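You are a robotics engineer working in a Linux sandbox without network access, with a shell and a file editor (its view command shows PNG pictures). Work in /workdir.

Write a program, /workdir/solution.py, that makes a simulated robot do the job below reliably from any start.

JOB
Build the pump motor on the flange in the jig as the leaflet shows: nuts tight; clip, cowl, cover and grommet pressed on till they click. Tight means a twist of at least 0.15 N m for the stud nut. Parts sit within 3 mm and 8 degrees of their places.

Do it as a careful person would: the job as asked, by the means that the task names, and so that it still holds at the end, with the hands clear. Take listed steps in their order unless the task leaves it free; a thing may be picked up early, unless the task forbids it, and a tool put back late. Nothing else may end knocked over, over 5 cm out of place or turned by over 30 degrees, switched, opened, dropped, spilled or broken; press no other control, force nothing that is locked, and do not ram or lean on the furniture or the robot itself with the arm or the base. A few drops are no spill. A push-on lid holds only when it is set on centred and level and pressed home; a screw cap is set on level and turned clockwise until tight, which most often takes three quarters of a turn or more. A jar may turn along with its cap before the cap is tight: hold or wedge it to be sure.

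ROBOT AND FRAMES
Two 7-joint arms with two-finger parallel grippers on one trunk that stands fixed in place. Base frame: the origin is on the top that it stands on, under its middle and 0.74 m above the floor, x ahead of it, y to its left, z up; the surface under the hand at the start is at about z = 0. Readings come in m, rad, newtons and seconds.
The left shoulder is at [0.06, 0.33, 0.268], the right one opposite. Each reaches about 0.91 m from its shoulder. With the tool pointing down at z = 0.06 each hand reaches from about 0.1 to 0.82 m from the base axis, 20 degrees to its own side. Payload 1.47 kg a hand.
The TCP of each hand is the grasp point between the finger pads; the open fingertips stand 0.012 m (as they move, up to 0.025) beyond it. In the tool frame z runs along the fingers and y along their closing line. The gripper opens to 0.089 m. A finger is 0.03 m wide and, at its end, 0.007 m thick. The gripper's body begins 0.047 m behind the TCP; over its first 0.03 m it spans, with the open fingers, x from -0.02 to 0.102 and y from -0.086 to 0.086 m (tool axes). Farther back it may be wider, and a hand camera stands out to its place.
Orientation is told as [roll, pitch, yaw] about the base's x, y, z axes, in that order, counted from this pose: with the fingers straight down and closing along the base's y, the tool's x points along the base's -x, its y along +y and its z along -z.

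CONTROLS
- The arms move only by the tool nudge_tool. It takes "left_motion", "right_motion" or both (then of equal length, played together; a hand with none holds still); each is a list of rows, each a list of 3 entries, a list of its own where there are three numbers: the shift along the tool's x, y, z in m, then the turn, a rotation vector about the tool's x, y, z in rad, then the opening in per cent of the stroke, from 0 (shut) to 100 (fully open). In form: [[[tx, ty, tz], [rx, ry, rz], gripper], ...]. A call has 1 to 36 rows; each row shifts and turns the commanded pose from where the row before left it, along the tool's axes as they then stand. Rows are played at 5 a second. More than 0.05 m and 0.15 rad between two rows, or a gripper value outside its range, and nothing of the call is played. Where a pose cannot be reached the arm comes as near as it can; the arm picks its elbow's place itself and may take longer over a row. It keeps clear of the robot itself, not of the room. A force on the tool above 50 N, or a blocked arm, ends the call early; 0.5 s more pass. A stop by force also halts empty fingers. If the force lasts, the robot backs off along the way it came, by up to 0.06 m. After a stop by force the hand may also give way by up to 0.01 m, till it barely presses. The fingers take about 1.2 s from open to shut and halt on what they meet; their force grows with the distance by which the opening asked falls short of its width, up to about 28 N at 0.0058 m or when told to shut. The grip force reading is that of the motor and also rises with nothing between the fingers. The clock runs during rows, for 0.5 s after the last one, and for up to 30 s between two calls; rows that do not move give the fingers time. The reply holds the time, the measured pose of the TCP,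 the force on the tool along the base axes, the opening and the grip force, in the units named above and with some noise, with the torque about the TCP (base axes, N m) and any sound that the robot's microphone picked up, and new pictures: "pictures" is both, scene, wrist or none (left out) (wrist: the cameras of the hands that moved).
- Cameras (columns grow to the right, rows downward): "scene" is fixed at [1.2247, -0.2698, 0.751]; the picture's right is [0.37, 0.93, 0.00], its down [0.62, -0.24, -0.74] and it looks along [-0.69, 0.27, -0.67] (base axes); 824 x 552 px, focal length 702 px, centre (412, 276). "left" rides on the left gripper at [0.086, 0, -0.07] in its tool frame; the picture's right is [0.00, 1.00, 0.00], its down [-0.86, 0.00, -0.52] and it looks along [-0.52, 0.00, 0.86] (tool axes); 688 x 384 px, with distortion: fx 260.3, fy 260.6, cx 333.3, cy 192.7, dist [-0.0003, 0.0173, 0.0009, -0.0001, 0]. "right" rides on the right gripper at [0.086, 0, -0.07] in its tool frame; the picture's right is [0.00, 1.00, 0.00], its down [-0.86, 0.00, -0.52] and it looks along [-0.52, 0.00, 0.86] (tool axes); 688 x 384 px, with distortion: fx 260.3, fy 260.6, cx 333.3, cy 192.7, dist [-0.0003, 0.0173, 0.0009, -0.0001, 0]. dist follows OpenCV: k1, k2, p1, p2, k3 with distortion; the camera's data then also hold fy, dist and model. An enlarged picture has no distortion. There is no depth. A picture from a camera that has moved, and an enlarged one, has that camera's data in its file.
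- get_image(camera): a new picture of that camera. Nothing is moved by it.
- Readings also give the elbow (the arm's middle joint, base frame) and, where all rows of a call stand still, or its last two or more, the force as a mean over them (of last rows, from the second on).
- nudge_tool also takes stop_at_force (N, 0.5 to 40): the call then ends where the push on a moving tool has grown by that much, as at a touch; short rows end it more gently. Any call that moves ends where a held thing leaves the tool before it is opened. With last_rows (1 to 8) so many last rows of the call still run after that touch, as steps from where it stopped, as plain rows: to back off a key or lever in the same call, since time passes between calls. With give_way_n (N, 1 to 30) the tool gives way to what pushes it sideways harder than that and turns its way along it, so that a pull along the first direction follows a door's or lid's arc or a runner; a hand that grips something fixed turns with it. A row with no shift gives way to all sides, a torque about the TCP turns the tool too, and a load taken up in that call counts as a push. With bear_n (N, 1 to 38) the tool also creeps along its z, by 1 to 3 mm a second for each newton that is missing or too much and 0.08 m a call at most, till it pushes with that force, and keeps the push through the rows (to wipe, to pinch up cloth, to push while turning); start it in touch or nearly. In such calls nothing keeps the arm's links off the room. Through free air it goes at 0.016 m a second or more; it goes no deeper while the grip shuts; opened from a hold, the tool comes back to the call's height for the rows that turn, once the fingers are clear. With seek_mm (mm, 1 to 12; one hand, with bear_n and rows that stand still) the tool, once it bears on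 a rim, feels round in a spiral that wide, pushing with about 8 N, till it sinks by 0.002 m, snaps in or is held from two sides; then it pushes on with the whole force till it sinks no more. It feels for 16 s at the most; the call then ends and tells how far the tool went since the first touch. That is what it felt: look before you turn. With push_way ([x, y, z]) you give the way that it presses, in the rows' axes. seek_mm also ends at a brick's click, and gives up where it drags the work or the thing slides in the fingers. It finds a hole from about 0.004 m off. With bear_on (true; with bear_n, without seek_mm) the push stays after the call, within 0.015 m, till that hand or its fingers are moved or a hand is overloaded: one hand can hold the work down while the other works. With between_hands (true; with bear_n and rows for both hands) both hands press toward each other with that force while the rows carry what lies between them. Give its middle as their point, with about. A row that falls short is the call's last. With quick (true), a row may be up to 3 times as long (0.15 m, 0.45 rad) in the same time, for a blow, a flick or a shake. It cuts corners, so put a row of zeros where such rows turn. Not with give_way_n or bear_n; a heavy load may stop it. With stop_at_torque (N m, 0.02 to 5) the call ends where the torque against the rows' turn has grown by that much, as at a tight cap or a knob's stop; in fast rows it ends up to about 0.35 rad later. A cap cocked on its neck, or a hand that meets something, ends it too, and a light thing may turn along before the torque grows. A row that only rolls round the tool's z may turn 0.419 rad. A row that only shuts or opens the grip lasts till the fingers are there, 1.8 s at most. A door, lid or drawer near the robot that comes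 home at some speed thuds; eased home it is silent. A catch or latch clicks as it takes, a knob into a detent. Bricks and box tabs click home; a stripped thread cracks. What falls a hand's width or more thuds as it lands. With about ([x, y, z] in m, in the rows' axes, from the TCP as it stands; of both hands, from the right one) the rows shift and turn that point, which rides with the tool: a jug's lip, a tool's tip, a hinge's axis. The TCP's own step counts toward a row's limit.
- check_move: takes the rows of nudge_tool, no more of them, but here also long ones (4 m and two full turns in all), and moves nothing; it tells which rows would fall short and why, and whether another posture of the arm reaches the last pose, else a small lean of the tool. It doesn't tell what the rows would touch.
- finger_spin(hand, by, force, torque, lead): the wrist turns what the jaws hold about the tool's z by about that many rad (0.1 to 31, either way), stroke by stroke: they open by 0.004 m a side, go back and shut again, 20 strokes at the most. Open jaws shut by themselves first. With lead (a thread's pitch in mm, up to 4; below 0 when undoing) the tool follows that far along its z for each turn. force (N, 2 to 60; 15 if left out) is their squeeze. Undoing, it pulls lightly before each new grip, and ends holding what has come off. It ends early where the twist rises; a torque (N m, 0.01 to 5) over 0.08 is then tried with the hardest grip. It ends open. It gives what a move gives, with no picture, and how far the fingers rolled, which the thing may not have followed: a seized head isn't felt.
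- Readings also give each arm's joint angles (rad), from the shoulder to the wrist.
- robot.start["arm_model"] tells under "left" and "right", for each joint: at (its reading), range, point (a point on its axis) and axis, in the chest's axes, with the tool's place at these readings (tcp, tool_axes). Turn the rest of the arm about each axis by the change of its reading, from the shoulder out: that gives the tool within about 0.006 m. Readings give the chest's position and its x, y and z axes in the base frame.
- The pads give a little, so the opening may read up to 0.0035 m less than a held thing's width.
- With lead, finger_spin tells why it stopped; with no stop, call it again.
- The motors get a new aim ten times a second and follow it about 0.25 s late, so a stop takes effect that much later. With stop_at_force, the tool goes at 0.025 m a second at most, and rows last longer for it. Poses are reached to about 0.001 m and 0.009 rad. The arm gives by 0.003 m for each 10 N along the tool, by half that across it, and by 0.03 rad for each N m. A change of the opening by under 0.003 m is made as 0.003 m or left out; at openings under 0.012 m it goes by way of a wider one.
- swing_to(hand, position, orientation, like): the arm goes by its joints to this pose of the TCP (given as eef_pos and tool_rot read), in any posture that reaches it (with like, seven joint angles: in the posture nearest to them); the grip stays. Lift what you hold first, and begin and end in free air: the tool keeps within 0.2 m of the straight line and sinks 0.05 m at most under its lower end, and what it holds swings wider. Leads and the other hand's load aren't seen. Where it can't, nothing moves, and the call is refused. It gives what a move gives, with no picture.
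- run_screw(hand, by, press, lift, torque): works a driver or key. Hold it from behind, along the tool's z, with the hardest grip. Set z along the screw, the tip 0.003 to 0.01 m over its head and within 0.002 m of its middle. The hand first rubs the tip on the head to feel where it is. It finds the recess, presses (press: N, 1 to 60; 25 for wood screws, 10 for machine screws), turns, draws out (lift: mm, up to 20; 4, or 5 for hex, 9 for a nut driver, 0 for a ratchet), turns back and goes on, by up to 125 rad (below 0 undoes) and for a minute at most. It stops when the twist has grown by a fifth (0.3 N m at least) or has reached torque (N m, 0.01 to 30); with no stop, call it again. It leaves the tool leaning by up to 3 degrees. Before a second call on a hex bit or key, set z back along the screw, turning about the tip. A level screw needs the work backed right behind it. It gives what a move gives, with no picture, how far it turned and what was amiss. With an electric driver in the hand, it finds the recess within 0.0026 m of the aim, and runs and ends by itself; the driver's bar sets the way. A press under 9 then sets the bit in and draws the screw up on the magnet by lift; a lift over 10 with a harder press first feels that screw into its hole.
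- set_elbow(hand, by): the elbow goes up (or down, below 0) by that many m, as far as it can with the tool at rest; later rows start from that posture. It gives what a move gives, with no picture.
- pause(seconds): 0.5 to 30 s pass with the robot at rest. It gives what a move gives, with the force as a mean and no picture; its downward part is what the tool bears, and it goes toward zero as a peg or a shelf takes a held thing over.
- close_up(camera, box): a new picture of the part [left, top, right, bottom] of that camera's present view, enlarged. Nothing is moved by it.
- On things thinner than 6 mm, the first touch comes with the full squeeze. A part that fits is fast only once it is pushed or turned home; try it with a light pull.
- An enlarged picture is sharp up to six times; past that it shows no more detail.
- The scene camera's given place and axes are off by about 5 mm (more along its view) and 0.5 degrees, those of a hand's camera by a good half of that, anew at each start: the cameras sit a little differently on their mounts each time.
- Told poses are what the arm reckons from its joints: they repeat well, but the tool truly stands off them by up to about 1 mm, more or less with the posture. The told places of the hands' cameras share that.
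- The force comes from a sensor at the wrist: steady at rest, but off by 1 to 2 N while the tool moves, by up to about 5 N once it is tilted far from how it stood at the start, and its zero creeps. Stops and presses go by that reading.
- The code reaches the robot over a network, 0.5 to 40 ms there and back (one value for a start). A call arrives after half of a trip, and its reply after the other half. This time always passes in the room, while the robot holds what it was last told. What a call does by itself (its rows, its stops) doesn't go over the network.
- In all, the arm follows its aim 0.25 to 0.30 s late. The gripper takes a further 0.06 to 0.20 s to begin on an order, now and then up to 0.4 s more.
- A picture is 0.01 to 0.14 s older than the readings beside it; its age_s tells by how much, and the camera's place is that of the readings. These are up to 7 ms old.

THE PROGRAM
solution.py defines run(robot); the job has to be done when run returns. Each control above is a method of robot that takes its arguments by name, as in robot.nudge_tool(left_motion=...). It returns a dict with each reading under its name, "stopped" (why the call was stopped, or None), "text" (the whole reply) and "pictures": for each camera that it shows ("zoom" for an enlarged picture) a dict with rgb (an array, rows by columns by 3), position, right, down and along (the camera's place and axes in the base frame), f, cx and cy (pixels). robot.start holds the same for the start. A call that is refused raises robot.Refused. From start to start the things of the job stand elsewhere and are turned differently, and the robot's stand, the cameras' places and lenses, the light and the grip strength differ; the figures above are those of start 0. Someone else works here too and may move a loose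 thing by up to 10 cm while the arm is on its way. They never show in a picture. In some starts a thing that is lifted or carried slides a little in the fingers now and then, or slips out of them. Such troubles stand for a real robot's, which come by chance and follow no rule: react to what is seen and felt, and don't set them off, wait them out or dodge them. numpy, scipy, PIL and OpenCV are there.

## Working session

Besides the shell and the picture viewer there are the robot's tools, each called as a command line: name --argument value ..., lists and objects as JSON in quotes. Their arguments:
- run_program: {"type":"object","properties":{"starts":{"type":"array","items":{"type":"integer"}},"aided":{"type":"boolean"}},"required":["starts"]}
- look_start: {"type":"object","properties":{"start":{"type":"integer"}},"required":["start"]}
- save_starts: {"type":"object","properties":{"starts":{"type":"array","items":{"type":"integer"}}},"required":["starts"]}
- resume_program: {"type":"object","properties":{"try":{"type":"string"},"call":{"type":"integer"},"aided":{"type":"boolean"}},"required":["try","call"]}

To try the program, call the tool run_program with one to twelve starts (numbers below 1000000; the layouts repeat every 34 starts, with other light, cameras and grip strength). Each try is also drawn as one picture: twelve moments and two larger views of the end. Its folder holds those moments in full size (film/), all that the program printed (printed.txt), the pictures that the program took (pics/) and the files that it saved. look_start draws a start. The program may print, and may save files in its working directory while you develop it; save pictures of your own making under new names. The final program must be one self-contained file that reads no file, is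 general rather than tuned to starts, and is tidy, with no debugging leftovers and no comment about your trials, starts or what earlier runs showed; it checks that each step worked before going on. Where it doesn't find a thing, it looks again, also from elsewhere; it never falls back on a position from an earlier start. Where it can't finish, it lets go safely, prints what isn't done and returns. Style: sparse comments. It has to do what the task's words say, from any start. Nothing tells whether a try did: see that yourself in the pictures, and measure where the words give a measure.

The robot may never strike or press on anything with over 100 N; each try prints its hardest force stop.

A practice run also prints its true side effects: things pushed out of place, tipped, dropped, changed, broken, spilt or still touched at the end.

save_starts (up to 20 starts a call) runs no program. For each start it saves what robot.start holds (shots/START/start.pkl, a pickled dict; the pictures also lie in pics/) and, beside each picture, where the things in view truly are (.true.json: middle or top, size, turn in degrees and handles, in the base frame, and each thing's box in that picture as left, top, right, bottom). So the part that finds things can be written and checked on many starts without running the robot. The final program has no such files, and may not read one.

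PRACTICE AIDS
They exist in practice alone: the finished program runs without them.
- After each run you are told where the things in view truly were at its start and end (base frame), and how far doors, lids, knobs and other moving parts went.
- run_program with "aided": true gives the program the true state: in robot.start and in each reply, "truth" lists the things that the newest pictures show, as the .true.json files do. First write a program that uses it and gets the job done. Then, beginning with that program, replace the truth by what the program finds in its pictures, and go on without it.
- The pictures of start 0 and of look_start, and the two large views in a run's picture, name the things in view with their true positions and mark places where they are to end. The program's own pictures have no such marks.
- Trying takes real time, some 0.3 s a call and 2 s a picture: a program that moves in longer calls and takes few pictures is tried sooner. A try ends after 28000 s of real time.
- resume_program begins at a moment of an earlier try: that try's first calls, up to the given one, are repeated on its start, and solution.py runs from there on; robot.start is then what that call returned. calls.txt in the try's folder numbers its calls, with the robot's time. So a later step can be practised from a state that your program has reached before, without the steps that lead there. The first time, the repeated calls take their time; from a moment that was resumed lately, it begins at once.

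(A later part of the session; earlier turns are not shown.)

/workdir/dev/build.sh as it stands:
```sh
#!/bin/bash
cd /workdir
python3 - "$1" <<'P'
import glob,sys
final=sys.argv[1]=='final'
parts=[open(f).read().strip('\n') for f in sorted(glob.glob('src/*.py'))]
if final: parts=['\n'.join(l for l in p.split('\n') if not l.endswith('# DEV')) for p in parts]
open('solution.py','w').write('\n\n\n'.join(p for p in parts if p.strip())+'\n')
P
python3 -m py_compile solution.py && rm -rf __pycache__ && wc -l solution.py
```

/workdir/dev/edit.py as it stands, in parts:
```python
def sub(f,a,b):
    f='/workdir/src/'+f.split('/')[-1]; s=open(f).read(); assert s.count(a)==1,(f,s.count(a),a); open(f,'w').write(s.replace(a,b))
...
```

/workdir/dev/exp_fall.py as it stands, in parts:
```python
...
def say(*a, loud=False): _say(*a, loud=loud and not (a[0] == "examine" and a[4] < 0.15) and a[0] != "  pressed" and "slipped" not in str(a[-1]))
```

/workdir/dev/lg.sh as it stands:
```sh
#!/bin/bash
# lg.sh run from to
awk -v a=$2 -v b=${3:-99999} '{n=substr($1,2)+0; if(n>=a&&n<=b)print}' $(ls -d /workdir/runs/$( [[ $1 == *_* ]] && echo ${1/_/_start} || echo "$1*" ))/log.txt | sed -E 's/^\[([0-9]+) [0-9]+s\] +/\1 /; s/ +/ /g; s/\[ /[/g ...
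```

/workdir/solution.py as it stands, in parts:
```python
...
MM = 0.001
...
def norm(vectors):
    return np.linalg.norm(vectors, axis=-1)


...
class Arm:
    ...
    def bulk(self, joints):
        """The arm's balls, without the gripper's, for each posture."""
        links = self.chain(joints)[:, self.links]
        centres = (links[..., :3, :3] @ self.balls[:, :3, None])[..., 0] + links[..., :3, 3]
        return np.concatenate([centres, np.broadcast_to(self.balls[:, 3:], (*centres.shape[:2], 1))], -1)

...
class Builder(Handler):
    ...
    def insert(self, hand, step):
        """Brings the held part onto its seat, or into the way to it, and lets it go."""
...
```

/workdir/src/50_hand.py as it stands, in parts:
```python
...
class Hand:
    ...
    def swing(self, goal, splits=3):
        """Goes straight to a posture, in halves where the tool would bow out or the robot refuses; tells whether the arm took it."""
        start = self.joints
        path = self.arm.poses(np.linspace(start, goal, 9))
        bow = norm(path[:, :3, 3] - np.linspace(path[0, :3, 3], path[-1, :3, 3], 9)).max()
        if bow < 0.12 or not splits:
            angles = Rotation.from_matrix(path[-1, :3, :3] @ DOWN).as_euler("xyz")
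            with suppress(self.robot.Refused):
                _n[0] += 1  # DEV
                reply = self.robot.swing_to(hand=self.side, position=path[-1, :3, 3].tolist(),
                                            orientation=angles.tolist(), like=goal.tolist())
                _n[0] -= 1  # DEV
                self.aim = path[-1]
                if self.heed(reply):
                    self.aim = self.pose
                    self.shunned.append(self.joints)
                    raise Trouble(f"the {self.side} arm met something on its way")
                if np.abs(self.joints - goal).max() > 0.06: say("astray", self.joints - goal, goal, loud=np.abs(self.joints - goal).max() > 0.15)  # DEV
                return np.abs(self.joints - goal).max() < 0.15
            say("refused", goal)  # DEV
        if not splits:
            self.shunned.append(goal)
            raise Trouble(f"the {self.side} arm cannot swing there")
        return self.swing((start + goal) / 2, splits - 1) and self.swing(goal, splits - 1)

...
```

run_program --starts '[38,40,41,43,52,53,36,45]' --aided true

```text
start 38: the program crashed; ended at 23 s after 21 calls; force stops 0; side effects: none; picture: runs/037_start38/film.png
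truly, at the start (base frame, m): motor bearing middle [0.271, -0.2, 0.004], turned -172.0 degrees; motor stator middle [0.219, -0.003, 0.03], turned -16.0 degrees; motor rotor middle [0.241, 0.141, 0.066], turned -146.0 degrees; motor bearing middle [0.131, 0.092, 0.004], turned 66.0 degrees; bearing spacer middle [0.162, 0.138, 0.004], turned -8.0 degrees; rear shield middle [0.466, -0.231, 0.01], turned 135.0 degrees; dust seal middle [0.475, -0.041, 0.004], turned 44.0 degrees; motor fan middle [0.536, -0.101, 0.006], turned 68.0 degrees; motor capacitor middle [0.292, -0.137, 0.019], turned -6.0 degrees; connector block middle [0.341, 0.173, 0.018], turned 87.0 degrees; stud nut middle [0.409, 0.008, 0.007], turned -32.0 degrees; stud nut middle [0.511, 0.021, 0.007], turned -118.0 degrees; stud nut middle [0.362, 0.019, 0.007], turned -130.0 degrees; fan clip middle [0.353, -0.29, 0.006], turned -121.0 degrees; motor cowl middle [0.418, -0.379, 0.023], turned 73.0 degrees; box cover middle [0.614, -0.366, 0.013], turned -56.0 degrees
truly, at the end (base frame, m): motor bearing middle [0.271, -0.2, 0.004], turned -172.0 degrees; motor stator middle [0.219, -0.003, 0.03], turned -16.0 degrees; motor rotor middle [0.241, 0.141, 0.066], turned -146.0 degrees; motor bearing middle [0.131, 0.092, 0.004], turned 66.0 degrees; bearing spacer middle [0.162, 0.138, 0.004], turned -8.0 degrees; rear shield middle [0.466, -0.231, 0.01], turned 135.0 degrees; dust seal middle [0.475, -0.041, 0.004], turned 44.0 degrees; motor fan middle [0.536, -0.101, 0.006], turned 68.0 degrees; motor capacitor middle [0.292, -0.137, 0.019], turned -6.0 degrees; connector block middle [0.341, 0.173, 0.018], turned 87.0 degrees; stud nut middle [0.409, 0.008, 0.007], turned -32.0 degrees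; stud nut middle [0.511, 0.021, 0.007], turned -118.0 degrees; stud nut middle [0.362, 0.019, 0.007], turned -130.0 degrees; fan clip middle [0.353, -0.29, 0.006], turned -121.0 degrees; motor cowl middle [0.418, -0.379, 0.023], turned 73.0 degrees; box cover middle [0.614, -0.366, 0.013], turned -56.0 degrees
Traceback (most recent call last):
  File "solution.py", line 2481, in run
    try: _run(robot)
         ~~~~^^^^^^^
  File "solution.py", line 2443, in run
    builder.cell.get_to_know()
    ~~~~~~~~~~~~~~~~~~~~~~~~^^
  File "solution.py", line 1562, in get_to_know
    views += self.calibrate(hand, back)
             ~~~~~~~~~~~~~~^^^^^^^^^^^^
  File "solution.py", line 1537, in calibrate
    for _ in self.visit(hand, poses, self.jig.place):
             ~~~~~~~~~~^^^^^^^^^^^^^^^^^^^^^^^^^^^^^
  File "solution.py", line 1497, in visit
    hand.travel(goal)
    ~~~~~~~~~~~^^^^^^
  File "solution.py", line 1339, in travel
    if np.abs(goal - self.joints).max() < 0.004 or all(map(self.swing, self.route(goal))):
                                                   ~~~^^^^^^^^^^^^^^^^^^^^^^^^^^^^^^^^^^^
  File "solution.py", line 1328, in swing
    if np.abs(self.joints - goal).max() > 0.06: say("astray", self.joints - goal, goal, loud=np.abs(self.joints - goal).max() > 0.15)  # DEV
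                                                ~~~^^^^^^^^^^^^^^^^^^^^^^^^^^^^^^^^^^^^^^^^^^^^^^^^^^^^^^^^^^^^^^^^^^^^^^^^^^^^^^^^^^
  File "solution.py", line 2484, in say
    def say(*a, loud=False): _say(*a, loud=loud and not (a[0] == "examine" and a[4] < 0.15) and a[0] != "  pressed" and "slipped" not in str(a[-1]))
                             ~~~~^^^^^^^^^^^^^^^^^^^^^^^^^^^^^^^^^^^^^^^^^^^^^^^^^^^^^^^^^^^^^^^^^^^^^^^^^^^^^^^^^^^^^^^^^^^^^^^^^^^^^^^^^^^^^^^^^^^
  File "solution.py", line 6, in say
    for f in [_out[0]] + [_sys.stdout] * loud: print("[%d %.0fs]" % (_n[0], _time.time() - _t0), *[np.round(x, 2) if isinstance(x, (float, np.ndarray, np.floating)) else x for x in a], flush=True, file=f)  # DEV
                         ~~~~~~~~~~~~~~^~~~~~
TypeError: can't multiply sequence by non-int of type 'numpy.bool'

start 40: the program crashed; ended at 22 s after 20 calls; force stops 0; side effects: none; picture: runs/037_start40/film.png
truly, at the start (base frame, m): motor bearing middle [0.127, 0.018, 0.004], turned -93.0 degrees; motor stator middle [0.268, 0.042, 0.03], turned -114.0 degrees; motor rotor middle [0.05, 0.156, 0.066], turned 108.0 degrees; motor bearing middle [0.525, -0.041, 0.004], turned -172.0 degrees; bearing spacer middle [0.577, 0.17, 0.004], turned -41.0 degrees; rear shield middle [0.445, 0.156, 0.011], turned 142.0 degrees; dust seal middle [0.547, -0.086, 0.004], turned 145.0 degrees; motor fan middle [0.444, -0.219, 0.006], turned -99.0 degrees; motor capacitor middle [0.292, -0.068, 0.019], turned -160.0 degrees; connector block middle [0.408, 0.059, 0.018], turned 65.0 degrees; stud nut middle [0.669, 0.044, 0.007], turned -63.0 degrees; stud nut middle [0.307, 0.169, 0.007], turned 147.0 degrees; stud nut middle [0.658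, -0.109, 0.007], turned -26.0 degrees; fan clip middle [0.856, 0.259, 0.006], turned -16.0 degrees; motor cowl middle [0.868, -0.03, 0.023], turned 172.0 degrees; box cover middle [0.676, 0.181, 0.013], turned 122.0 degrees
truly, at the end (base frame, m): motor bearing middle [0.127, 0.018, 0.004], turned -93.0 degrees; motor stator middle [0.268, 0.042, 0.03], turned -114.0 degrees; motor rotor middle [0.05, 0.156, 0.066], turned 108.0 degrees; motor bearing middle [0.525, -0.041, 0.004], turned -172.0 degrees; bearing spacer middle [0.577, 0.17, 0.004], turned -41.0 degrees; rear shield middle [0.445, 0.156, 0.011], turned 142.0 degrees; dust seal middle [0.547, -0.086, 0.004], turned 145.0 degrees; motor fan middle [0.444, -0.219, 0.006], turned -99.0 degrees; motor capacitor middle [0.292, -0.068, 0.019], turned -160.0 degrees; connector block middle [0.408, 0.059, 0.018], turned 65.0 degrees; stud nut middle [0.669, 0.044, 0.007], turned -63.0 degrees; stud nut middle [0.307, 0.169, 0.007], turned 147.0 degrees; stud nut middle [0.658, -0.109, 0.007], turned -26.0 degrees; fan clip middle [0.856, 0.259, 0.006], turned -16.0 degrees; motor cowl middle [0.868, -0.03, 0.023], turned 172.0 degrees; box cover middle [0.676, 0.181, 0.013], turned 122.0 degrees
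Traceback (most recent call last):
  File "solution.py", line 2481, in run
    try: _run(robot)
         ~~~~^^^^^^^
  File "solution.py", line 2443, in run
    builder.cell.get_to_know()
    ~~~~~~~~~~~~~~~~~~~~~~~~^^
  File "solution.py", line 1562, in get_to_know
    views += self.calibrate(hand, back)
             ~~~~~~~~~~~~~~^^^^^^^^^^^^
  File "solution.py", line 1537, in calibrate
    for _ in self.visit(hand, poses, self.jig.place):
             ~~~~~~~~~~^^^^^^^^^^^^^^^^^^^^^^^^^^^^^
  File "solution.py", line 1497, in visit
    hand.travel(goal)
    ~~~~~~~~~~~^^^^^^
  File "solution.py", line 1339, in travel
    if np.abs(goal - self.joints).max() < 0.004 or all(map(self.swing, self.route(goal))):
                                                   ~~~^^^^^^^^^^^^^^^^^^^^^^^^^^^^^^^^^^^
  File "solution.py", line 1328, in swing
    if np.abs(self.joints - goal).max() > 0.06: say("astray", self.joints - goal, goal, loud=np.abs(self.joints - goal).max() > 0.15)  # DEV
                                                ~~~^^^^^^^^^^^^^^^^^^^^^^^^^^^^^^^^^^^^^^^^^^^^^^^^^^^^^^^^^^^^^^^^^^^^^^^^^^^^^^^^^^
  File "solution.py", line 2484, in say
    def say(*a, loud=False): _say(*a, loud=loud and not (a[0] == "examine" and a[4] < 0.15) and a[0] != "  pressed" and "slipped" not in str(a[-1]))
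                             ~~~~^^^^^^^^^^^^^^^^^^^^^^^^^^^^^^^^^^^^^^^^^^^^^^^^^^^^^^^^^^^^^^^^^^^^^^^^^^^^^^^^^^^^^^^^^^^^^^^^^^^^^^^^^^^^^^^^^^^
  File "solution.py", line 6, in say
    for f in [_out[0]] + [_sys.stdout] * loud: print("[%d %.0fs]" % (_n[0], _time.time() - _t0), *[np.round(x, 2) if isinstance(x, (float, np.ndarray, np.floating)) else x for x in a], flush=True, file=f)  # DEV
                         ~~~~~~~~~~~~~~^~~~~~
TypeError: can't multiply sequence by non-int of type 'numpy.bool'

start 41: the program crashed; ended at 23 s after 20 calls; force stops 0; side effects: none; picture: runs/037_start41/film.png
truly, at the start (base frame, m): motor bearing middle [0.564, -0.097, 0.004], turned -50.0 degrees; motor stator middle [0.266, 0.114, 0.03], turned 147.0 degrees; motor rotor middle [0.33, 0.002, 0.066], turned 148.0 degrees; motor bearing middle [0.383, -0.21, 0.004], turned -131.0 degrees; bearing spacer middle [0.397, -0.11, 0.004], turned -79.0 degrees; rear shield middle [0.712, 0.169, 0.01], turned 29.0 degrees; dust seal middle [0.116, -0.022, 0.004], turned -141.0 degrees; motor fan middle [0.722, -0.054, 0.006], turned -158.0 degrees; motor capacitor middle [0.285, -0.12, 0.019], turned -18.0 degrees; connector block middle [0.408, -0.017, 0.018], turned 117.0 degrees; stud nut middle [0.37, -0.063, 0.007], turned -165.0 degrees; stud nut middle [0.587, 0.081, 0.007], turned 82.0 degrees; stud nut middle [0.611, 0.135, 0.007], turned -120.0 degrees; fan clip middle [0.617, -0.143, 0.006], turned -176.0 degrees; motor cowl middle [0.847, 0.274, 0.023], turned -176.0 degrees; box cover middle [0.852, -0.072, 0.013], turned 130.0 degrees
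truly, at the end (base frame, m): motor bearing middle [0.564, -0.097, 0.004], turned -50.0 degrees; motor stator middle [0.266, 0.114, 0.03], turned 147.0 degrees; motor rotor middle [0.33, 0.002, 0.066], turned 148.0 degrees; motor bearing middle [0.383, -0.21, 0.004], turned -131.0 degrees; bearing spacer middle [0.397, -0.11, 0.004], turned -79.0 degrees; rear shield middle [0.712, 0.169, 0.01], turned 29.0 degrees; dust seal middle [0.116, -0.022, 0.004], turned -141.0 degrees; motor fan middle [0.722, -0.054, 0.006], turned -158.0 degrees; motor capacitor middle [0.285, -0.12, 0.019], turned -18.0 degrees; connector block middle [0.408, -0.017, 0.018], turned 117.0 degrees; stud nut middle [0.37, -0.063, 0.007], turned -165.0 degrees; stud nut middle [0.587, 0.081, 0.007], turned 82.0 degrees; stud nut middle [0.611, 0.135, 0.007], turned -120.0 degrees; fan clip middle [0.617, -0.143, 0.006], turned -176.0 degrees; motor cowl middle [0.847, 0.274, 0.023], turned -176.0 degrees; box cover middle [0.852, -0.072, 0.013], turned 130.0 degrees
Traceback (most recent call last):
  File "solution.py", line 2481, in run
    try: _run(robot)
         ~~~~^^^^^^^
  File "solution.py", line 2443, in run
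    builder.cell.get_to_know()
    ~~~~~~~~~~~~~~~~~~~~~~~~^^
  File "solution.py", line 1562, in get_to_know
    views += self.calibrate(hand, back)
             ~~~~~~~~~~~~~~^^^^^^^^^^^^
  File "solution.py", line 1537, in calibrate
    for _ in self.visit(hand, poses, self.jig.place):
             ~~~~~~~~~~^^^^^^^^^^^^^^^^^^^^^^^^^^^^^
  File "solution.py", line 1497, in visit
    hand.travel(goal)
    ~~~~~~~~~~~^^^^^^
  File "solution.py", line 1339, in travel
    if np.abs(goal - self.joints).max() < 0.004 or all(map(self.swing, self.route(goal))):
                                                   ~~~^^^^^^^^^^^^^^^^^^^^^^^^^^^^^^^^^^^
  File "solution.py", line 1328, in swing
    if np.abs(self.joints - goal).max() > 0.06: say("astray", self.joints - goal, goal, loud=np.abs(self.joints - goal).max() > 0.15)  # DEV
                                                ~~~^^^^^^^^^^^^^^^^^^^^^^^^^^^^^^^^^^^^^^^^^^^^^^^^^^^^^^^^^^^^^^^^^^^^^^^^^^^^^^^^^^
  File "solution.py", line 2484, in say
    def say(*a, loud=False): _say(*a, loud=loud and not (a[0] == "examine" and a[4] < 0.15) and a[0] != "  pressed" and "slipped" not in str(a[-1]))
                             ~~~~^^^^^^^^^^^^^^^^^^^^^^^^^^^^^^^^^^^^^^^^^^^^^^^^^^^^^^^^^^^^^^^^^^^^^^^^^^^^^^^^^^^^^^^^^^^^^^^^^^^^^^^^^^^^^^^^^^^
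  File "solution.py", line 6, in say
    for f in [_out[0]] + [_sys.stdout] * loud: print("[%d %.0fs]" % (_n[0], _time.time() - _t0), *[np.round(x, 2) if isinstance(x, (float, np.ndarray, np.floating)) else x for x in a], flush=True, file=f)  # DEV
                         ~~~~~~~~~~~~~~^~~~~~
TypeError: can't multiply sequence by non-int of type 'numpy.bool'

start 43: the program crashed; ended at 20 s after 19 calls; force stops 0; side effects: none; picture: runs/037_start43/film.png
truly, at the start (base frame, m): motor bearing middle [0.361, 0.095, 0.004], turned -37.0 degrees; motor stator middle [0.2, 0.212, 0.03], turned 9.0 degrees; motor rotor middle [0.352, -0.127, 0.066], turned 173.0 degrees; motor bearing middle [0.591, -0.02, 0.004], turned 102.0 degrees; bearing spacer middle [0.292, 0.18, 0.004], turned -82.0 degrees; rear shield middle [0.661, 0.151, 0.01], turned -168.0 degrees; dust seal middle [0.457, -0.066, 0.004], turned -67.0 degrees; motor fan middle [0.891, 0.098, 0.006], turned 38.0 degrees; motor capacitor middle [0.367, -0.063, 0.019], turned -20.0 degrees; connector block middle [0.232, -0.04, 0.018], turned 161.0 degrees; stud nut middle [0.464, -0.218, 0.007], turned -174.0 degrees; stud nut middle [0.397, -0.203, 0.007], turned 102.0 degrees; stud nut middle [0.45, 0.166, 0.007], turned 162.0 degrees; fan clip middle [0.464, -0.17, 0.006], turned -134.0 degrees; motor cowl middle [0.692, 0.021, 0.023], turned -134.0 degrees; box cover middle [0.751, -0.149, 0.013], turned -1.0 degrees
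truly, at the end (base frame, m): motor bearing middle [0.361, 0.095, 0.004], turned -37.0 degrees; motor stator middle [0.2, 0.212, 0.03], turned 9.0 degrees; motor rotor middle [0.352, -0.127, 0.066], turned 173.0 degrees; motor bearing middle [0.591, -0.02, 0.004], turned 102.0 degrees; bearing spacer middle [0.292, 0.18, 0.004], turned -82.0 degrees; rear shield middle [0.661, 0.151, 0.01], turned -168.0 degrees; dust seal middle [0.457, -0.066, 0.004], turned -67.0 degrees; motor fan middle [0.891, 0.098, 0.006], turned 38.0 degrees; motor capacitor middle [0.367, -0.063, 0.019], turned -20.0 degrees; connector block middle [0.232, -0.04, 0.018], turned 161.0 degrees; stud nut middle [0.464, -0.218, 0.007], turned -174.0 degrees; stud nut middle [0.397, -0.203, 0.007], turned 102.0 degrees; stud nut middle [0.45, 0.166, 0.007], turned 162.0 degrees; fan clip middle [0.464, -0.17, 0.006], turned -134.0 degrees; motor cowl middle [0.692, 0.021, 0.023], turned -134.0 degrees; box cover middle [0.751, -0.149, 0.013], turned -1.0 degrees
Traceback (most recent call last):
  File "solution.py", line 2481, in run
    try: _run(robot)
         ~~~~^^^^^^^
  File "solution.py", line 2443, in run
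    builder.cell.get_to_know()
    ~~~~~~~~~~~~~~~~~~~~~~~~^^
  File "solution.py", line 1562, in get_to_know
    views += self.calibrate(hand, back)
             ~~~~~~~~~~~~~~^^^^^^^^^^^^
  File "solution.py", line 1537, in calibrate
    for _ in self.visit(hand, poses, self.jig.place):
             ~~~~~~~~~~^^^^^^^^^^^^^^^^^^^^^^^^^^^^^
  File "solution.py", line 1497, in visit
    hand.travel(goal)
    ~~~~~~~~~~~^^^^^^
  File "solution.py", line 1339, in travel
    if np.abs(goal - self.joints).max() < 0.004 or all(map(self.swing, self.route(goal))):
                                                   ~~~^^^^^^^^^^^^^^^^^^^^^^^^^^^^^^^^^^^
  File "solution.py", line 1328, in swing
    if np.abs(self.joints - goal).max() > 0.06: say("astray", self.joints - goal, goal, loud=np.abs(self.joints - goal).max() > 0.15)  # DEV
                                                ~~~^^^^^^^^^^^^^^^^^^^^^^^^^^^^^^^^^^^^^^^^^^^^^^^^^^^^^^^^^^^^^^^^^^^^^^^^^^^^^^^^^^
  File "solution.py", line 2484, in say
    def say(*a, loud=False): _say(*a, loud=loud and not (a[0] == "examine" and a[4] < 0.15) and a[0] != "  pressed" and "slipped" not in str(a[-1]))
                             ~~~~^^^^^^^^^^^^^^^^^^^^^^^^^^^^^^^^^^^^^^^^^^^^^^^^^^^^^^^^^^^^^^^^^^^^^^^^^^^^^^^^^^^^^^^^^^^^^^^^^^^^^^^^^^^^^^^^^^^
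  File "solution.py", line 6, in say
    for f in [_out[0]] + [_sys.stdout] * loud: print("[%d %.0fs]" % (_n[0], _time.time() - _t0), *[np.round(x, 2) if isinstance(x, (float, np.ndarray, np.floating)) else x for x in a], flush=True, file=f)  # DEV
                         ~~~~~~~~~~~~~~^~~~~~
TypeError: can't multiply sequence by non-int of type 'numpy.bool'

start 52: the program crashed; ended at 19 s after 19 calls; force stops 0; side effects: none; picture: runs/037_start52/film.png
truly, at the start (base frame, m): motor bearing middle [0.616, -0.134, 0.004], turned -23.0 degrees; motor stator middle [0.271, 0.076, 0.03], turned 4.0 degrees; motor rotor middle [0.536, 0.201, 0.066], turned -138.0 degrees; motor bearing middle [0.39, 0.11, 0.004], turned 98.0 degrees; bearing spacer middle [0.367, 0.194, 0.004], turned -28.0 degrees; rear shield middle [0.735, 0.259, 0.01], turned -170.0 degrees; dust seal middle [0.472, -0.111, 0.004], turned 99.0 degrees; motor fan middle [0.875, 0.085, 0.006], turned 71.0 degrees; motor capacitor middle [0.185, 0.036, 0.019], turned 7.0 degrees; connector block middle [0.513, 0.14, 0.018], turned 32.0 degrees; stud nut middle [0.41, -0.094, 0.007], turned 117.0 degrees; stud nut middle [0.304, -0.068, 0.007], turned 105.0 degrees; stud nut middle [0.606, 0.069, 0.007], turned -147.0 degrees; fan clip middle [0.464, -0.054, 0.006], turned -41.0 degrees; motor cowl middle [0.696, 0.026, 0.023], turned 70.0 degrees; box cover middle [0.683, -0.127, 0.013], turned -18.0 degrees
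truly, at the end (base frame, m): motor bearing middle [0.616, -0.134, 0.004], turned -23.0 degrees; motor stator middle [0.271, 0.076, 0.03], turned 4.0 degrees; motor rotor middle [0.536, 0.201, 0.066], turned -138.0 degrees; motor bearing middle [0.39, 0.11, 0.004], turned 98.0 degrees; bearing spacer middle [0.367, 0.194, 0.004], turned -28.0 degrees; rear shield middle [0.735, 0.259, 0.01], turned -170.0 degrees; dust seal middle [0.472, -0.111, 0.004], turned 99.0 degrees; motor fan middle [0.875, 0.085, 0.006], turned 71.0 degrees; motor capacitor middle [0.185, 0.036, 0.019], turned 7.0 degrees; connector block middle [0.513, 0.14, 0.018], turned 32.0 degrees; stud nut middle [0.41, -0.094, 0.007], turned 117.0 degrees; stud nut middle [0.304, -0.068, 0.007], turned 105.0 degrees; stud nut middle [0.606, 0.069, 0.007], turned -147.0 degrees; fan clip middle [0.464, -0.054, 0.006], turned -41.0 degrees; motor cowl middle [0.696, 0.026, 0.023], turned 70.0 degrees; box cover middle [0.683, -0.127, 0.013], turned -18.0 degrees
Traceback (most recent call last):
  File "solution.py", line 2481, in run
    try: _run(robot)
         ~~~~^^^^^^^
  File "solution.py", line 2443, in run
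    builder.cell.get_to_know()
    ~~~~~~~~~~~~~~~~~~~~~~~~^^
  File "solution.py", line 1562, in get_to_know
    views += self.calibrate(hand, back)
             ~~~~~~~~~~~~~~^^^^^^^^^^^^
  File "solution.py", line 1537, in calibrate
    for _ in self.visit(hand, poses, self.jig.place):
             ~~~~~~~~~~^^^^^^^^^^^^^^^^^^^^^^^^^^^^^
  File "solution.py", line 1497, in visit
    hand.travel(goal)
    ~~~~~~~~~~~^^^^^^
  File "solution.py", line 1339, in travel
    if np.abs(goal - self.joints).max() < 0.004 or all(map(self.swing, self.route(goal))):
                                                   ~~~^^^^^^^^^^^^^^^^^^^^^^^^^^^^^^^^^^^
  File "solution.py", line 1328, in swing
    if np.abs(self.joints - goal).max() > 0.06: say("astray", self.joints - goal, goal, loud=np.abs(self.joints - goal).max() > 0.15)  # DEV
                                                ~~~^^^^^^^^^^^^^^^^^^^^^^^^^^^^^^^^^^^^^^^^^^^^^^^^^^^^^^^^^^^^^^^^^^^^^^^^^^^^^^^^^^
  File "solution.py", line 2484, in say
    def say(*a, loud=False): _say(*a, loud=loud and not (a[0] == "examine" and a[4] < 0.15) and a[0] != "  pressed" and "slipped" not in str(a[-1]))
                             ~~~~^^^^^^^^^^^^^^^^^^^^^^^^^^^^^^^^^^^^^^^^^^^^^^^^^^^^^^^^^^^^^^^^^^^^^^^^^^^^^^^^^^^^^^^^^^^^^^^^^^^^^^^^^^^^^^^^^^^
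  File "solution.py", line 6, in say
    for f in [_out[0]] + [_sys.stdout] * loud: print("[%d %.0fs]" % (_n[0], _time.time() - _t0), *[np.round(x, 2) if isinstance(x, (float, np.ndarray, np.floating)) else x for x in a], flush=True, file=f)  # DEV
                         ~~~~~~~~~~~~~~^~~~~~
TypeError: can't multiply sequence by non-int of type 'numpy.bool'

start 53: the program crashed; ended at 22 s after 20 calls; force stops 0; side effects: none; picture: runs/037_start53/film.png
truly, at the start (base frame, m): motor bearing middle [0.54, -0.151, 0.004], turned -101.0 degrees; motor stator middle [0.127, 0.15, 0.03], turned 26.0 degrees; motor rotor middle [0.472, -0.172, 0.066], turned -172.0 degrees; motor bearing middle [0.145, -0.092, 0.004], turned 158.0 degrees; bearing spacer middle [0.429, -0.083, 0.004], turned 96.0 degrees; rear shield middle [0.67, 0.162, 0.01], turned 159.0 degrees; dust seal middle [0.37, 0.092, 0.004], turned -153.0 degrees; motor fan middle [0.431, 0.155, 0.006], turned 1.0 degrees; motor capacitor middle [0.217, -0.115, 0.019], turned 92.0 degrees; connector block middle [0.332, -0.086, 0.018], turned -76.0 degrees; stud nut middle [0.573, -0.1, 0.007], turned 172.0 degrees; stud nut middle [0.39, -0.04, 0.007], turned -141.0 degrees; stud nut middle [0.355, -0.191, 0.007], turned 64.0 degrees; fan clip middle [0.574, 0.235, 0.006], turned -30.0 degrees; motor cowl middle [0.745, 0.01, 0.023], turned -76.0 degrees; box cover middle [0.649, -0.005, 0.013], turned 97.0 degrees
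truly, at the end (base frame, m): motor bearing middle [0.54, -0.151, 0.004], turned -101.0 degrees; motor stator middle [0.127, 0.15, 0.03], turned 26.0 degrees; motor rotor middle [0.472, -0.172, 0.066], turned -172.0 degrees; motor bearing middle [0.145, -0.092, 0.004], turned 158.0 degrees; bearing spacer middle [0.429, -0.083, 0.004], turned 96.0 degrees; rear shield middle [0.67, 0.162, 0.01], turned 159.0 degrees; dust seal middle [0.37, 0.092, 0.004], turned -153.0 degrees; motor fan middle [0.431, 0.155, 0.006], turned 1.0 degrees; motor capacitor middle [0.217, -0.115, 0.019], turned 92.0 degrees; connector block middle [0.332, -0.086, 0.018], turned -76.0 degrees; stud nut middle [0.573, -0.1, 0.007], turned 172.0 degrees; stud nut middle [0.39, -0.04, 0.007], turned -141.0 degrees; stud nut middle [0.355, -0.191, 0.007], turned 64.0 degrees; fan clip middle [0.574, 0.235, 0.006], turned -30.0 degrees; motor cowl middle [0.745, 0.01, 0.023], turned -76.0 degrees; box cover middle [0.649, -0.005, 0.013], turned 97.0 degrees
Traceback (most recent call last):
  File "solution.py", line 2481, in run
    try: _run(robot)
         ~~~~^^^^^^^
  File "solution.py", line 2443, in run
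    builder.cell.get_to_know()
    ~~~~~~~~~~~~~~~~~~~~~~~~^^
  File "solution.py", line 1562, in get_to_know
    views += self.calibrate(hand, back)
             ~~~~~~~~~~~~~~^^^^^^^^^^^^
  File "solution.py", line 1537, in calibrate
    for _ in self.visit(hand, poses, self.jig.place):
             ~~~~~~~~~~^^^^^^^^^^^^^^^^^^^^^^^^^^^^^
  File "solution.py", line 1497, in visit
    hand.travel(goal)
    ~~~~~~~~~~~^^^^^^
  File "solution.py", line 1339, in travel
    if np.abs(goal - self.joints).max() < 0.004 or all(map(self.swing, self.route(goal))):
                                                   ~~~^^^^^^^^^^^^^^^^^^^^^^^^^^^^^^^^^^^
  File "solution.py", line 1328, in swing
    if np.abs(self.joints - goal).max() > 0.06: say("astray", self.joints - goal, goal, loud=np.abs(self.joints - goal).max() > 0.15)  # DEV
                                                ~~~^^^^^^^^^^^^^^^^^^^^^^^^^^^^^^^^^^^^^^^^^^^^^^^^^^^^^^^^^^^^^^^^^^^^^^^^^^^^^^^^^^
  File "solution.py", line 2484, in say
    def say(*a, loud=False): _say(*a, loud=loud and not (a[0] == "examine" and a[4] < 0.15) and a[0] != "  pressed" and "slipped" not in str(a[-1]))
                             ~~~~^^^^^^^^^^^^^^^^^^^^^^^^^^^^^^^^^^^^^^^^^^^^^^^^^^^^^^^^^^^^^^^^^^^^^^^^^^^^^^^^^^^^^^^^^^^^^^^^^^^^^^^^^^^^^^^^^^^
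  File "solution.py", line 6, in say
    for f in [_out[0]] + [_sys.stdout] * loud: print("[%d %.0fs]" % (_n[0], _time.time() - _t0), *[np.round(x, 2) if isinstance(x, (float, np.ndarray, np.floating)) else x for x in a], flush=True, file=f)  # DEV
                         ~~~~~~~~~~~~~~^~~~~~
TypeError: can't multiply sequence by non-int of type 'numpy.bool'

start 36: the program crashed; ended at 10 s after 8 calls; force stops 0; side effects: none; picture: runs/037_start36/film.png
truly, at the start (base frame, m): motor bearing middle [0.402, 0.093, 0.004], turned 90.0 degrees; motor stator middle [0.539, -0.085, 0.03], turned -94.0 degrees; motor rotor middle [0.208, -0.041, 0.066], turned 169.0 degrees; motor bearing middle [0.456, -0.043, 0.004], turned -76.0 degrees; bearing spacer middle [0.27, -0.146, 0.004], turned 95.0 degrees; rear shield middle [0.49, -0.309, 0.01], turned 162.0 degrees; dust seal middle [0.382, -0.057, 0.004], turned -114.0 degrees; motor fan middle [0.152, -0.154, 0.006], turned -88.0 degrees; motor capacitor middle [0.518, 0.073, 0.019], turned -15.0 degrees; connector block middle [0.499, 0.248, 0.018], turned -144.0 degrees; stud nut middle [0.302, 0.165, 0.007], turned -118.0 degrees; stud nut middle [0.235, -0.102, 0.007], turned 10.0 degrees; stud nut middle [0.316, -0.27, 0.007], turned 138.0 degrees; fan clip middle [0.215, -0.202, 0.006], turned 82.0 degrees; motor cowl middle [0.577, -0.441, 0.023], turned -136.0 degrees; box cover middle [0.378, -0.325, 0.013], turned -107.0 degrees
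truly, at the end (base frame, m): motor bearing middle [0.402, 0.093, 0.004], turned 90.0 degrees; motor stator middle [0.539, -0.085, 0.03], turned -94.0 degrees; motor rotor middle [0.208, -0.041, 0.066], turned 169.0 degrees; motor bearing middle [0.456, -0.043, 0.004], turned -76.0 degrees; bearing spacer middle [0.27, -0.146, 0.004], turned 95.0 degrees; rear shield middle [0.49, -0.309, 0.01], turned 162.0 degrees; dust seal middle [0.382, -0.057, 0.004], turned -114.0 degrees; motor fan middle [0.152, -0.154, 0.006], turned -88.0 degrees; motor capacitor middle [0.518, 0.073, 0.019], turned -15.0 degrees; connector block middle [0.499, 0.248, 0.018], turned -144.0 degrees; stud nut middle [0.302, 0.165, 0.007], turned -118.0 degrees; stud nut middle [0.235, -0.102, 0.007], turned 10.0 degrees; stud nut middle [0.316, -0.27, 0.007], turned 138.0 degrees; fan clip middle [0.215, -0.202, 0.006], turned 82.0 degrees; motor cowl middle [0.577, -0.441, 0.023], turned -136.0 degrees; box cover middle [0.378, -0.325, 0.013], turned -107.0 degrees
Traceback (most recent call last):
  File "solution.py", line 2481, in run
    try: _run(robot)
         ~~~~^^^^^^^
  File "solution.py", line 2443, in run
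    builder.cell.get_to_know()
    ~~~~~~~~~~~~~~~~~~~~~~~~^^
  File "solution.py", line 1562, in get_to_know
    views += self.calibrate(hand, back)
             ~~~~~~~~~~~~~~^^^^^^^^^^^^
  File "solution.py", line 1537, in calibrate
    for _ in self.visit(hand, poses, self.jig.place):
             ~~~~~~~~~~^^^^^^^^^^^^^^^^^^^^^^^^^^^^^
  File "solution.py", line 1497, in visit
    hand.travel(goal)
    ~~~~~~~~~~~^^^^^^
  File "solution.py", line 1339, in travel
    if np.abs(goal - self.joints).max() < 0.004 or all(map(self.swing, self.route(goal))):
                                                   ~~~^^^^^^^^^^^^^^^^^^^^^^^^^^^^^^^^^^^
  File "solution.py", line 1328, in swing
    if np.abs(self.joints - goal).max() > 0.06: say("astray", self.joints - goal, goal, loud=np.abs(self.joints - goal).max() > 0.15)  # DEV
                                                ~~~^^^^^^^^^^^^^^^^^^^^^^^^^^^^^^^^^^^^^^^^^^^^^^^^^^^^^^^^^^^^^^^^^^^^^^^^^^^^^^^^^^
  File "solution.py", line 2484, in say
    def say(*a, loud=False): _say(*a, loud=loud and not (a[0] == "examine" and a[4] < 0.15) and a[0] != "  pressed" and "slipped" not in str(a[-1]))
                             ~~~~^^^^^^^^^^^^^^^^^^^^^^^^^^^^^^^^^^^^^^^^^^^^^^^^^^^^^^^^^^^^^^^^^^^^^^^^^^^^^^^^^^^^^^^^^^^^^^^^^^^^^^^^^^^^^^^^^^^
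  File "solution.py", line 6, in say
    for f in [_out[0]] + [_sys.stdout] * loud: print("[%d %.0fs]" % (_n[0], _time.time() - _t0), *[np.round(x, 2) if isinstance(x, (float, np.ndarray, np.floating)) else x for x in a], flush=True, file=f)  # DEV
                         ~~~~~~~~~~~~~~^~~~~~
TypeError: can't multiply sequence by non-int of type 'numpy.bool'

start 45: the program crashed; ended at 7 s after 5 calls; force stops 0; side effects: none; picture: runs/037_start45/film.png
truly, at the start (base frame, m): motor bearing middle [0.297, 0.112, 0.004], turned -31.0 degrees; motor stator middle [0.17, 0.081, 0.03], turned -46.0 degrees; motor rotor middle [0.231, -0.221, 0.066], turned 20.0 degrees; motor bearing middle [0.195, -0.283, 0.004], turned -59.0 degrees; bearing spacer middle [0.216, 0.19, 0.004], turned -99.0 degrees; rear shield middle [0.488, -0.229, 0.01], turned -93.0 degrees; dust seal middle [0.428, 0.085, 0.004], turned 108.0 degrees; motor fan middle [0.545, -0.475, 0.006], turned 52.0 degrees; motor capacitor middle [0.445, 0.035, 0.019], turned -172.0 degrees; connector block middle [0.409, 0.251, 0.018], turned 152.0 degrees; stud nut middle [0.131, -0.098, 0.007], turned 24.0 degrees; stud nut middle [0.162, -0.04, 0.007], turned -142.0 degrees; stud nut middle [0.28, -0.054, 0.007], turned 17.0 degrees; fan clip middle [0.36, -0.396, 0.006], turned -163.0 degrees; motor cowl middle [0.554, -0.105, 0.023], turned 50.0 degrees; box cover middle [0.417, -0.327, 0.013], turned 118.0 degrees
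truly, at the end (base frame, m): motor bearing middle [0.297, 0.112, 0.004], turned -31.0 degrees; motor stator middle [0.17, 0.081, 0.03], turned -46.0 degrees; motor rotor middle [0.231, -0.221, 0.066], turned 20.0 degrees; motor bearing middle [0.195, -0.283, 0.004], turned -59.0 degrees; rear shield middle [0.488, -0.229, 0.01], turned -93.0 degrees; dust seal middle [0.428, 0.085, 0.004], turned 108.0 degrees; motor fan middle [0.545, -0.475, 0.006], turned 52.0 degrees; motor capacitor middle [0.445, 0.035, 0.019], turned -172.0 degrees; connector block middle [0.409, 0.251, 0.018], turned 152.0 degrees; stud nut middle [0.131, -0.098, 0.007], turned 24.0 degrees; stud nut middle [0.162, -0.04, 0.007], turned -142.0 degrees; stud nut middle [0.28, -0.054, 0.007], turned 17.0 degrees; fan clip middle [0.36, -0.396, 0.006], turned -163.0 degrees; motor cowl middle [0.554, -0.105, 0.023], turned 50.0 degrees; box cover middle [0.417, -0.327, 0.013], turned 118.0 degrees; cable grommet middle [0.673, -0.36, 0.008], turned -70.0 degrees
Traceback (most recent call last):
  File "solution.py", line 2481, in run
    try: _run(robot)
         ~~~~^^^^^^^
  File "solution.py", line 2443, in run
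    builder.cell.get_to_know()
    ~~~~~~~~~~~~~~~~~~~~~~~~^^
  File "solution.py", line 1562, in get_to_know
    views += self.calibrate(hand, back)
             ~~~~~~~~~~~~~~^^^^^^^^^^^^
  File "solution.py", line 1537, in calibrate
    for _ in self.visit(hand, poses, self.jig.place):
             ~~~~~~~~~~^^^^^^^^^^^^^^^^^^^^^^^^^^^^^
  File "solution.py", line 1497, in visit
    hand.travel(goal)
    ~~~~~~~~~~~^^^^^^
  File "solution.py", line 1339, in travel
    if np.abs(goal - self.joints).max() < 0.004 or all(map(self.swing, self.route(goal))):
                                                   ~~~^^^^^^^^^^^^^^^^^^^^^^^^^^^^^^^^^^^
  File "solution.py", line 1328, in swing
    if np.abs(self.joints - goal).max() > 0.06: say("astray", self.joints - goal, goal, loud=np.abs(self.joints - goal).max() > 0.15)  # DEV
                                                ~~~^^^^^^^^^^^^^^^^^^^^^^^^^^^^^^^^^^^^^^^^^^^^^^^^^^^^^^^^^^^^^^^^^^^^^^^^^^^^^^^^^^
  File "solution.py", line 2484, in say
    def say(*a, loud=False): _say(*a, loud=loud and not (a[0] == "examine" and a[4] < 0.15) and a[0] != "  pressed" and "slipped" not in str(a[-1]))
                             ~~~~^^^^^^^^^^^^^^^^^^^^^^^^^^^^^^^^^^^^^^^^^^^^^^^^^^^^^^^^^^^^^^^^^^^^^^^^^^^^^^^^^^^^^^^^^^^^^^^^^^^^^^^^^^^^^^^^^^^
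  File "solution.py", line 6, in say
    for f in [_out[0]] + [_sys.stdout] * loud: print("[%d %.0fs]" % (_n[0], _time.time() - _t0), *[np.round(x, 2) if isinstance(x, (float, np.ndarray, np.floating)) else x for x in a], flush=True, file=f)  # DEV
                         ~~~~~~~~~~~~~~^~~~~~
TypeError: can't multiply sequence by non-int of type 'numpy.bool'
```

```bash
cd /workdir; sed -i 's/\[_sys.stdout\] \* loud/[_sys.stdout] * bool(loud)/' src/05_dev.py; python3 - <<'E'
import sys; sys.path.insert(0,'dev')
from edit import *
sub('50_hand.py','''say("astray", self.joints - goal, goal, loud=np.abs(self.joints - goal).max() > 0.15)''','''say("astray", self.joints - goal, goal, norm(np.diff(self.arm.bulk([self.joints, goal]), axis=0)).max() / MM)''')
sub('50_hand.py','''return np.abs(self.joints - goal).max() < 0.15''','''return np.abs(self.joints - goal).max() < 0.4''')
E
rm -rf runs/037_*; dev/build.sh && (echo "FIRST, LAST = 2, 5"; cat dev/exp_fall.py) >> solution.py; python3 -m py_compile solution.py
```

```text
2451 solution.py
```

run_program --starts '[45]' --aided true

```text
start 45: the program ran to its end; ended at 670 s after 421 calls; force stops 0; side effects: none; picture: runs/038_start45/film.png
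truly, at the start (base frame, m): motor bearing middle [0.297, 0.112, 0.004], turned -31.0 degrees; motor stator middle [0.17, 0.081, 0.03], turned -46.0 degrees; motor rotor middle [0.231, -0.221, 0.066], turned 20.0 degrees; motor bearing middle [0.195, -0.283, 0.004], turned -59.0 degrees; bearing spacer middle [0.216, 0.19, 0.004], turned -99.0 degrees; rear shield middle [0.488, -0.229, 0.01], turned -93.0 degrees; dust seal middle [0.428, 0.085, 0.004], turned 108.0 degrees; motor fan middle [0.545, -0.475, 0.006], turned 52.0 degrees; motor capacitor middle [0.445, 0.035, 0.019], turned -172.0 degrees; connector block middle [0.409, 0.251, 0.018], turned 152.0 degrees; stud nut middle [0.131, -0.098, 0.007], turned 24.0 degrees; stud nut middle [0.162, -0.04, 0.007], turned -142.0 degrees; stud nut middle [0.28, -0.054, 0.007], turned 17.0 degrees; fan clip middle [0.36, -0.396, 0.006], turned -163.0 degrees; motor cowl middle [0.554, -0.105, 0.023], turned 50.0 degrees; box cover middle [0.417, -0.327, 0.013], turned 118.0 degrees
truly, at the end (base frame, m): motor bearing middle [0.389, -0.106, 0.046], turned -30.0 degrees; motor stator middle [0.376, -0.12, 0.072], turned -45.0 degrees; motor rotor middle [0.389, -0.106, 0.078], turned 49.0 degrees; motor bearing middle [0.492, -0.063, 0.004], turned -39.0 degrees; bearing spacer middle [0.216, 0.19, 0.004], turned -99.0 degrees; rear shield middle [0.488, -0.229, 0.01], turned -93.0 degrees; dust seal middle [0.428, 0.085, 0.004], turned 108.0 degrees; motor fan middle [0.545, -0.475, 0.006], turned 52.0 degrees; motor capacitor middle [0.445, 0.035, 0.019], turned -172.0 degrees; connector block middle [0.409, 0.251, 0.018], turned 152.0 degrees; stud nut middle [0.28, -0.054, 0.007], turned 17.0 degrees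; fan clip middle [0.36, -0.396, 0.006], turned -163.0 degrees; motor cowl middle [0.554, -0.105, 0.023], turned 50.0 degrees; box cover middle [0.417, -0.327, 0.013], turned 118.0 degrees; cable grommet middle [0.673, -0.36, 0.008], turned -70.0 degrees; pump motor leaflet middle [0.624, 0.104, 0.133], turned -48.0 degrees
[78 70s] survey []
[168 176s] DROP rotor 0
[183 207s] examine rotor [ 388.63 -106.44   88.11] score 0.47 [ 388.66 -106.51   77.42] lean 0.31 bottom 11.39
[210 248s] DROP upper bearing 10
[230 298s] examine bearing [491.92 -64.04   5.78] score 0.65 [492.27 -63.75   4.68] lean 0.47 bottom 0.58
[244 350s] examine bearing [ 396.41 -115.19   99.79] score 0.17 [ 384.39 -108.61   98.31] lean 48.79 bottom 85.89
[279 430s] examine bearing [496.7  -89.58   3.47] score 0.34 [491.95 -63.4    4.28] lean 0.1 bottom 0.26
[363 573s] examine bearing [373.82 -85.92 100.8 ] score 0.16 [389.36 -97.78  86.76] lean 99.21 bottom 73.29
[382 602s] examine bearing [ -64.46 -293.33    2.84] score 0.15 [ -56.85 -298.4    10.49] lean 91.68 bottom -2.62
[421 649s] NOT FOUND bearing
```

```bash
cd /workdir; grep -c swing_to runs/038_start45/calls.txt; grep astray runs/038_start45/log.txt | sed -E 's/ +/ /g' | cut -c1-140 | awk '{print $NF, $0}' | sort -rn | head -8; grep -c astray runs/038_start45/log.txt; W=150 dev/lg.sh 038_45 209 232 | grep -v " t [0-9]"
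```

```text
161
494.27 [301 467s] astray [-1.98 0.04 0.01 -0.14 0.93 0.75 -1.38] [ 2.07 -1.35 -0.04 2.31 -0.1 1.54 -0.76] 494.27
334.87 [313 489s] astray [-1.18 0.55 -0.22 -0.34 -2.33 -2.95 2.07] [ 2.46 -1.66 0.08 2.45 -0.37 1.54 -0.77] 334.87
102.22 [314 490s] astray [ 0.42 0. -0.02 -0.21 -1.16 0.26 1.12] [ 2.02 -0.91 -0.08 2.39 -1.59 -0.48 -0.15] 102.22
25.33 [371 589s] astray [-0.1 -0.04 0.04 -0.01 0.02 0.01 -0.07] [ 2.16 -0.86 0.5 2.23 0.09 2.06 2.44] 25.33
20.84 [298 464s] astray [-0.09 -0. 0.04 0. 0.04 -0.01 -0.06] [ 2.45 -0.8 -0.01 2.09 -0.1 1.82 0.33] 20.84
20.78 [289 443s] astray [-0.08 -0.01 0.01 0. 0.05 -0. -0.05] [ 1.75 -1.01 0.06 1.85 -0.04 1.75 1.09] 20.78
17.92 [300 466s] astray [-0.07 -0. 0.02 0. 0.03 -0. -0.05] [ 2.21 -1.08 -0. 2.2 -0.08 1.68 -0.24] 17.92
13.46 [221 258s] astray [ 0.02 -0.03 -0.05 0.06 0.04 -0.03 -0.01] [0.82 0.88 0. 0.5 0.12 1.98 0.5 ] 13.46
38
210 DROP upper bearing 10
214 TROUBLE the bearing slipped out of the left hand
216 astray [-0.14 -0. 0.13 0. 0.02 -0. -0.01] [1.06 -0.1 0. 2. -0.19 1.05 -2.35] 11.95
221 astray [0.02 -0.03 -0.05 0.06 0.04 -0.03 -0.01] [0.82 0.88 0. 0.5 0.12 1.98 0.5] 13.46
222 examine bearing [388.63 -106.44 110.11] score 0.15 [385.19 -107.78 93.33] lean 79.68 bottom 79.83
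223 hunt bearing [(0.81, 492, -64, 6), (0.4, 398, -115, 100), (0.39, 402, -103, 99), (0.35, 386, -119, 91)]
229 astray [-0.05 -0. 0.07 0.01 -0.04 -0.02 0.03] [0.55 0.58 0. 1.67 0.53 1.03 -2.02] 8.96
230 examine bearing [491.92 -64.04 5.78] score 0.65 [492.27 -63.75 4.68] lean 0.47 bottom 0.58
231 astray [-0.1 0. 0.1 0. 0. 0. -0.] [1.11 -0.02 0. 1.91 -0.23 1.13 -2.05] 8.6
```

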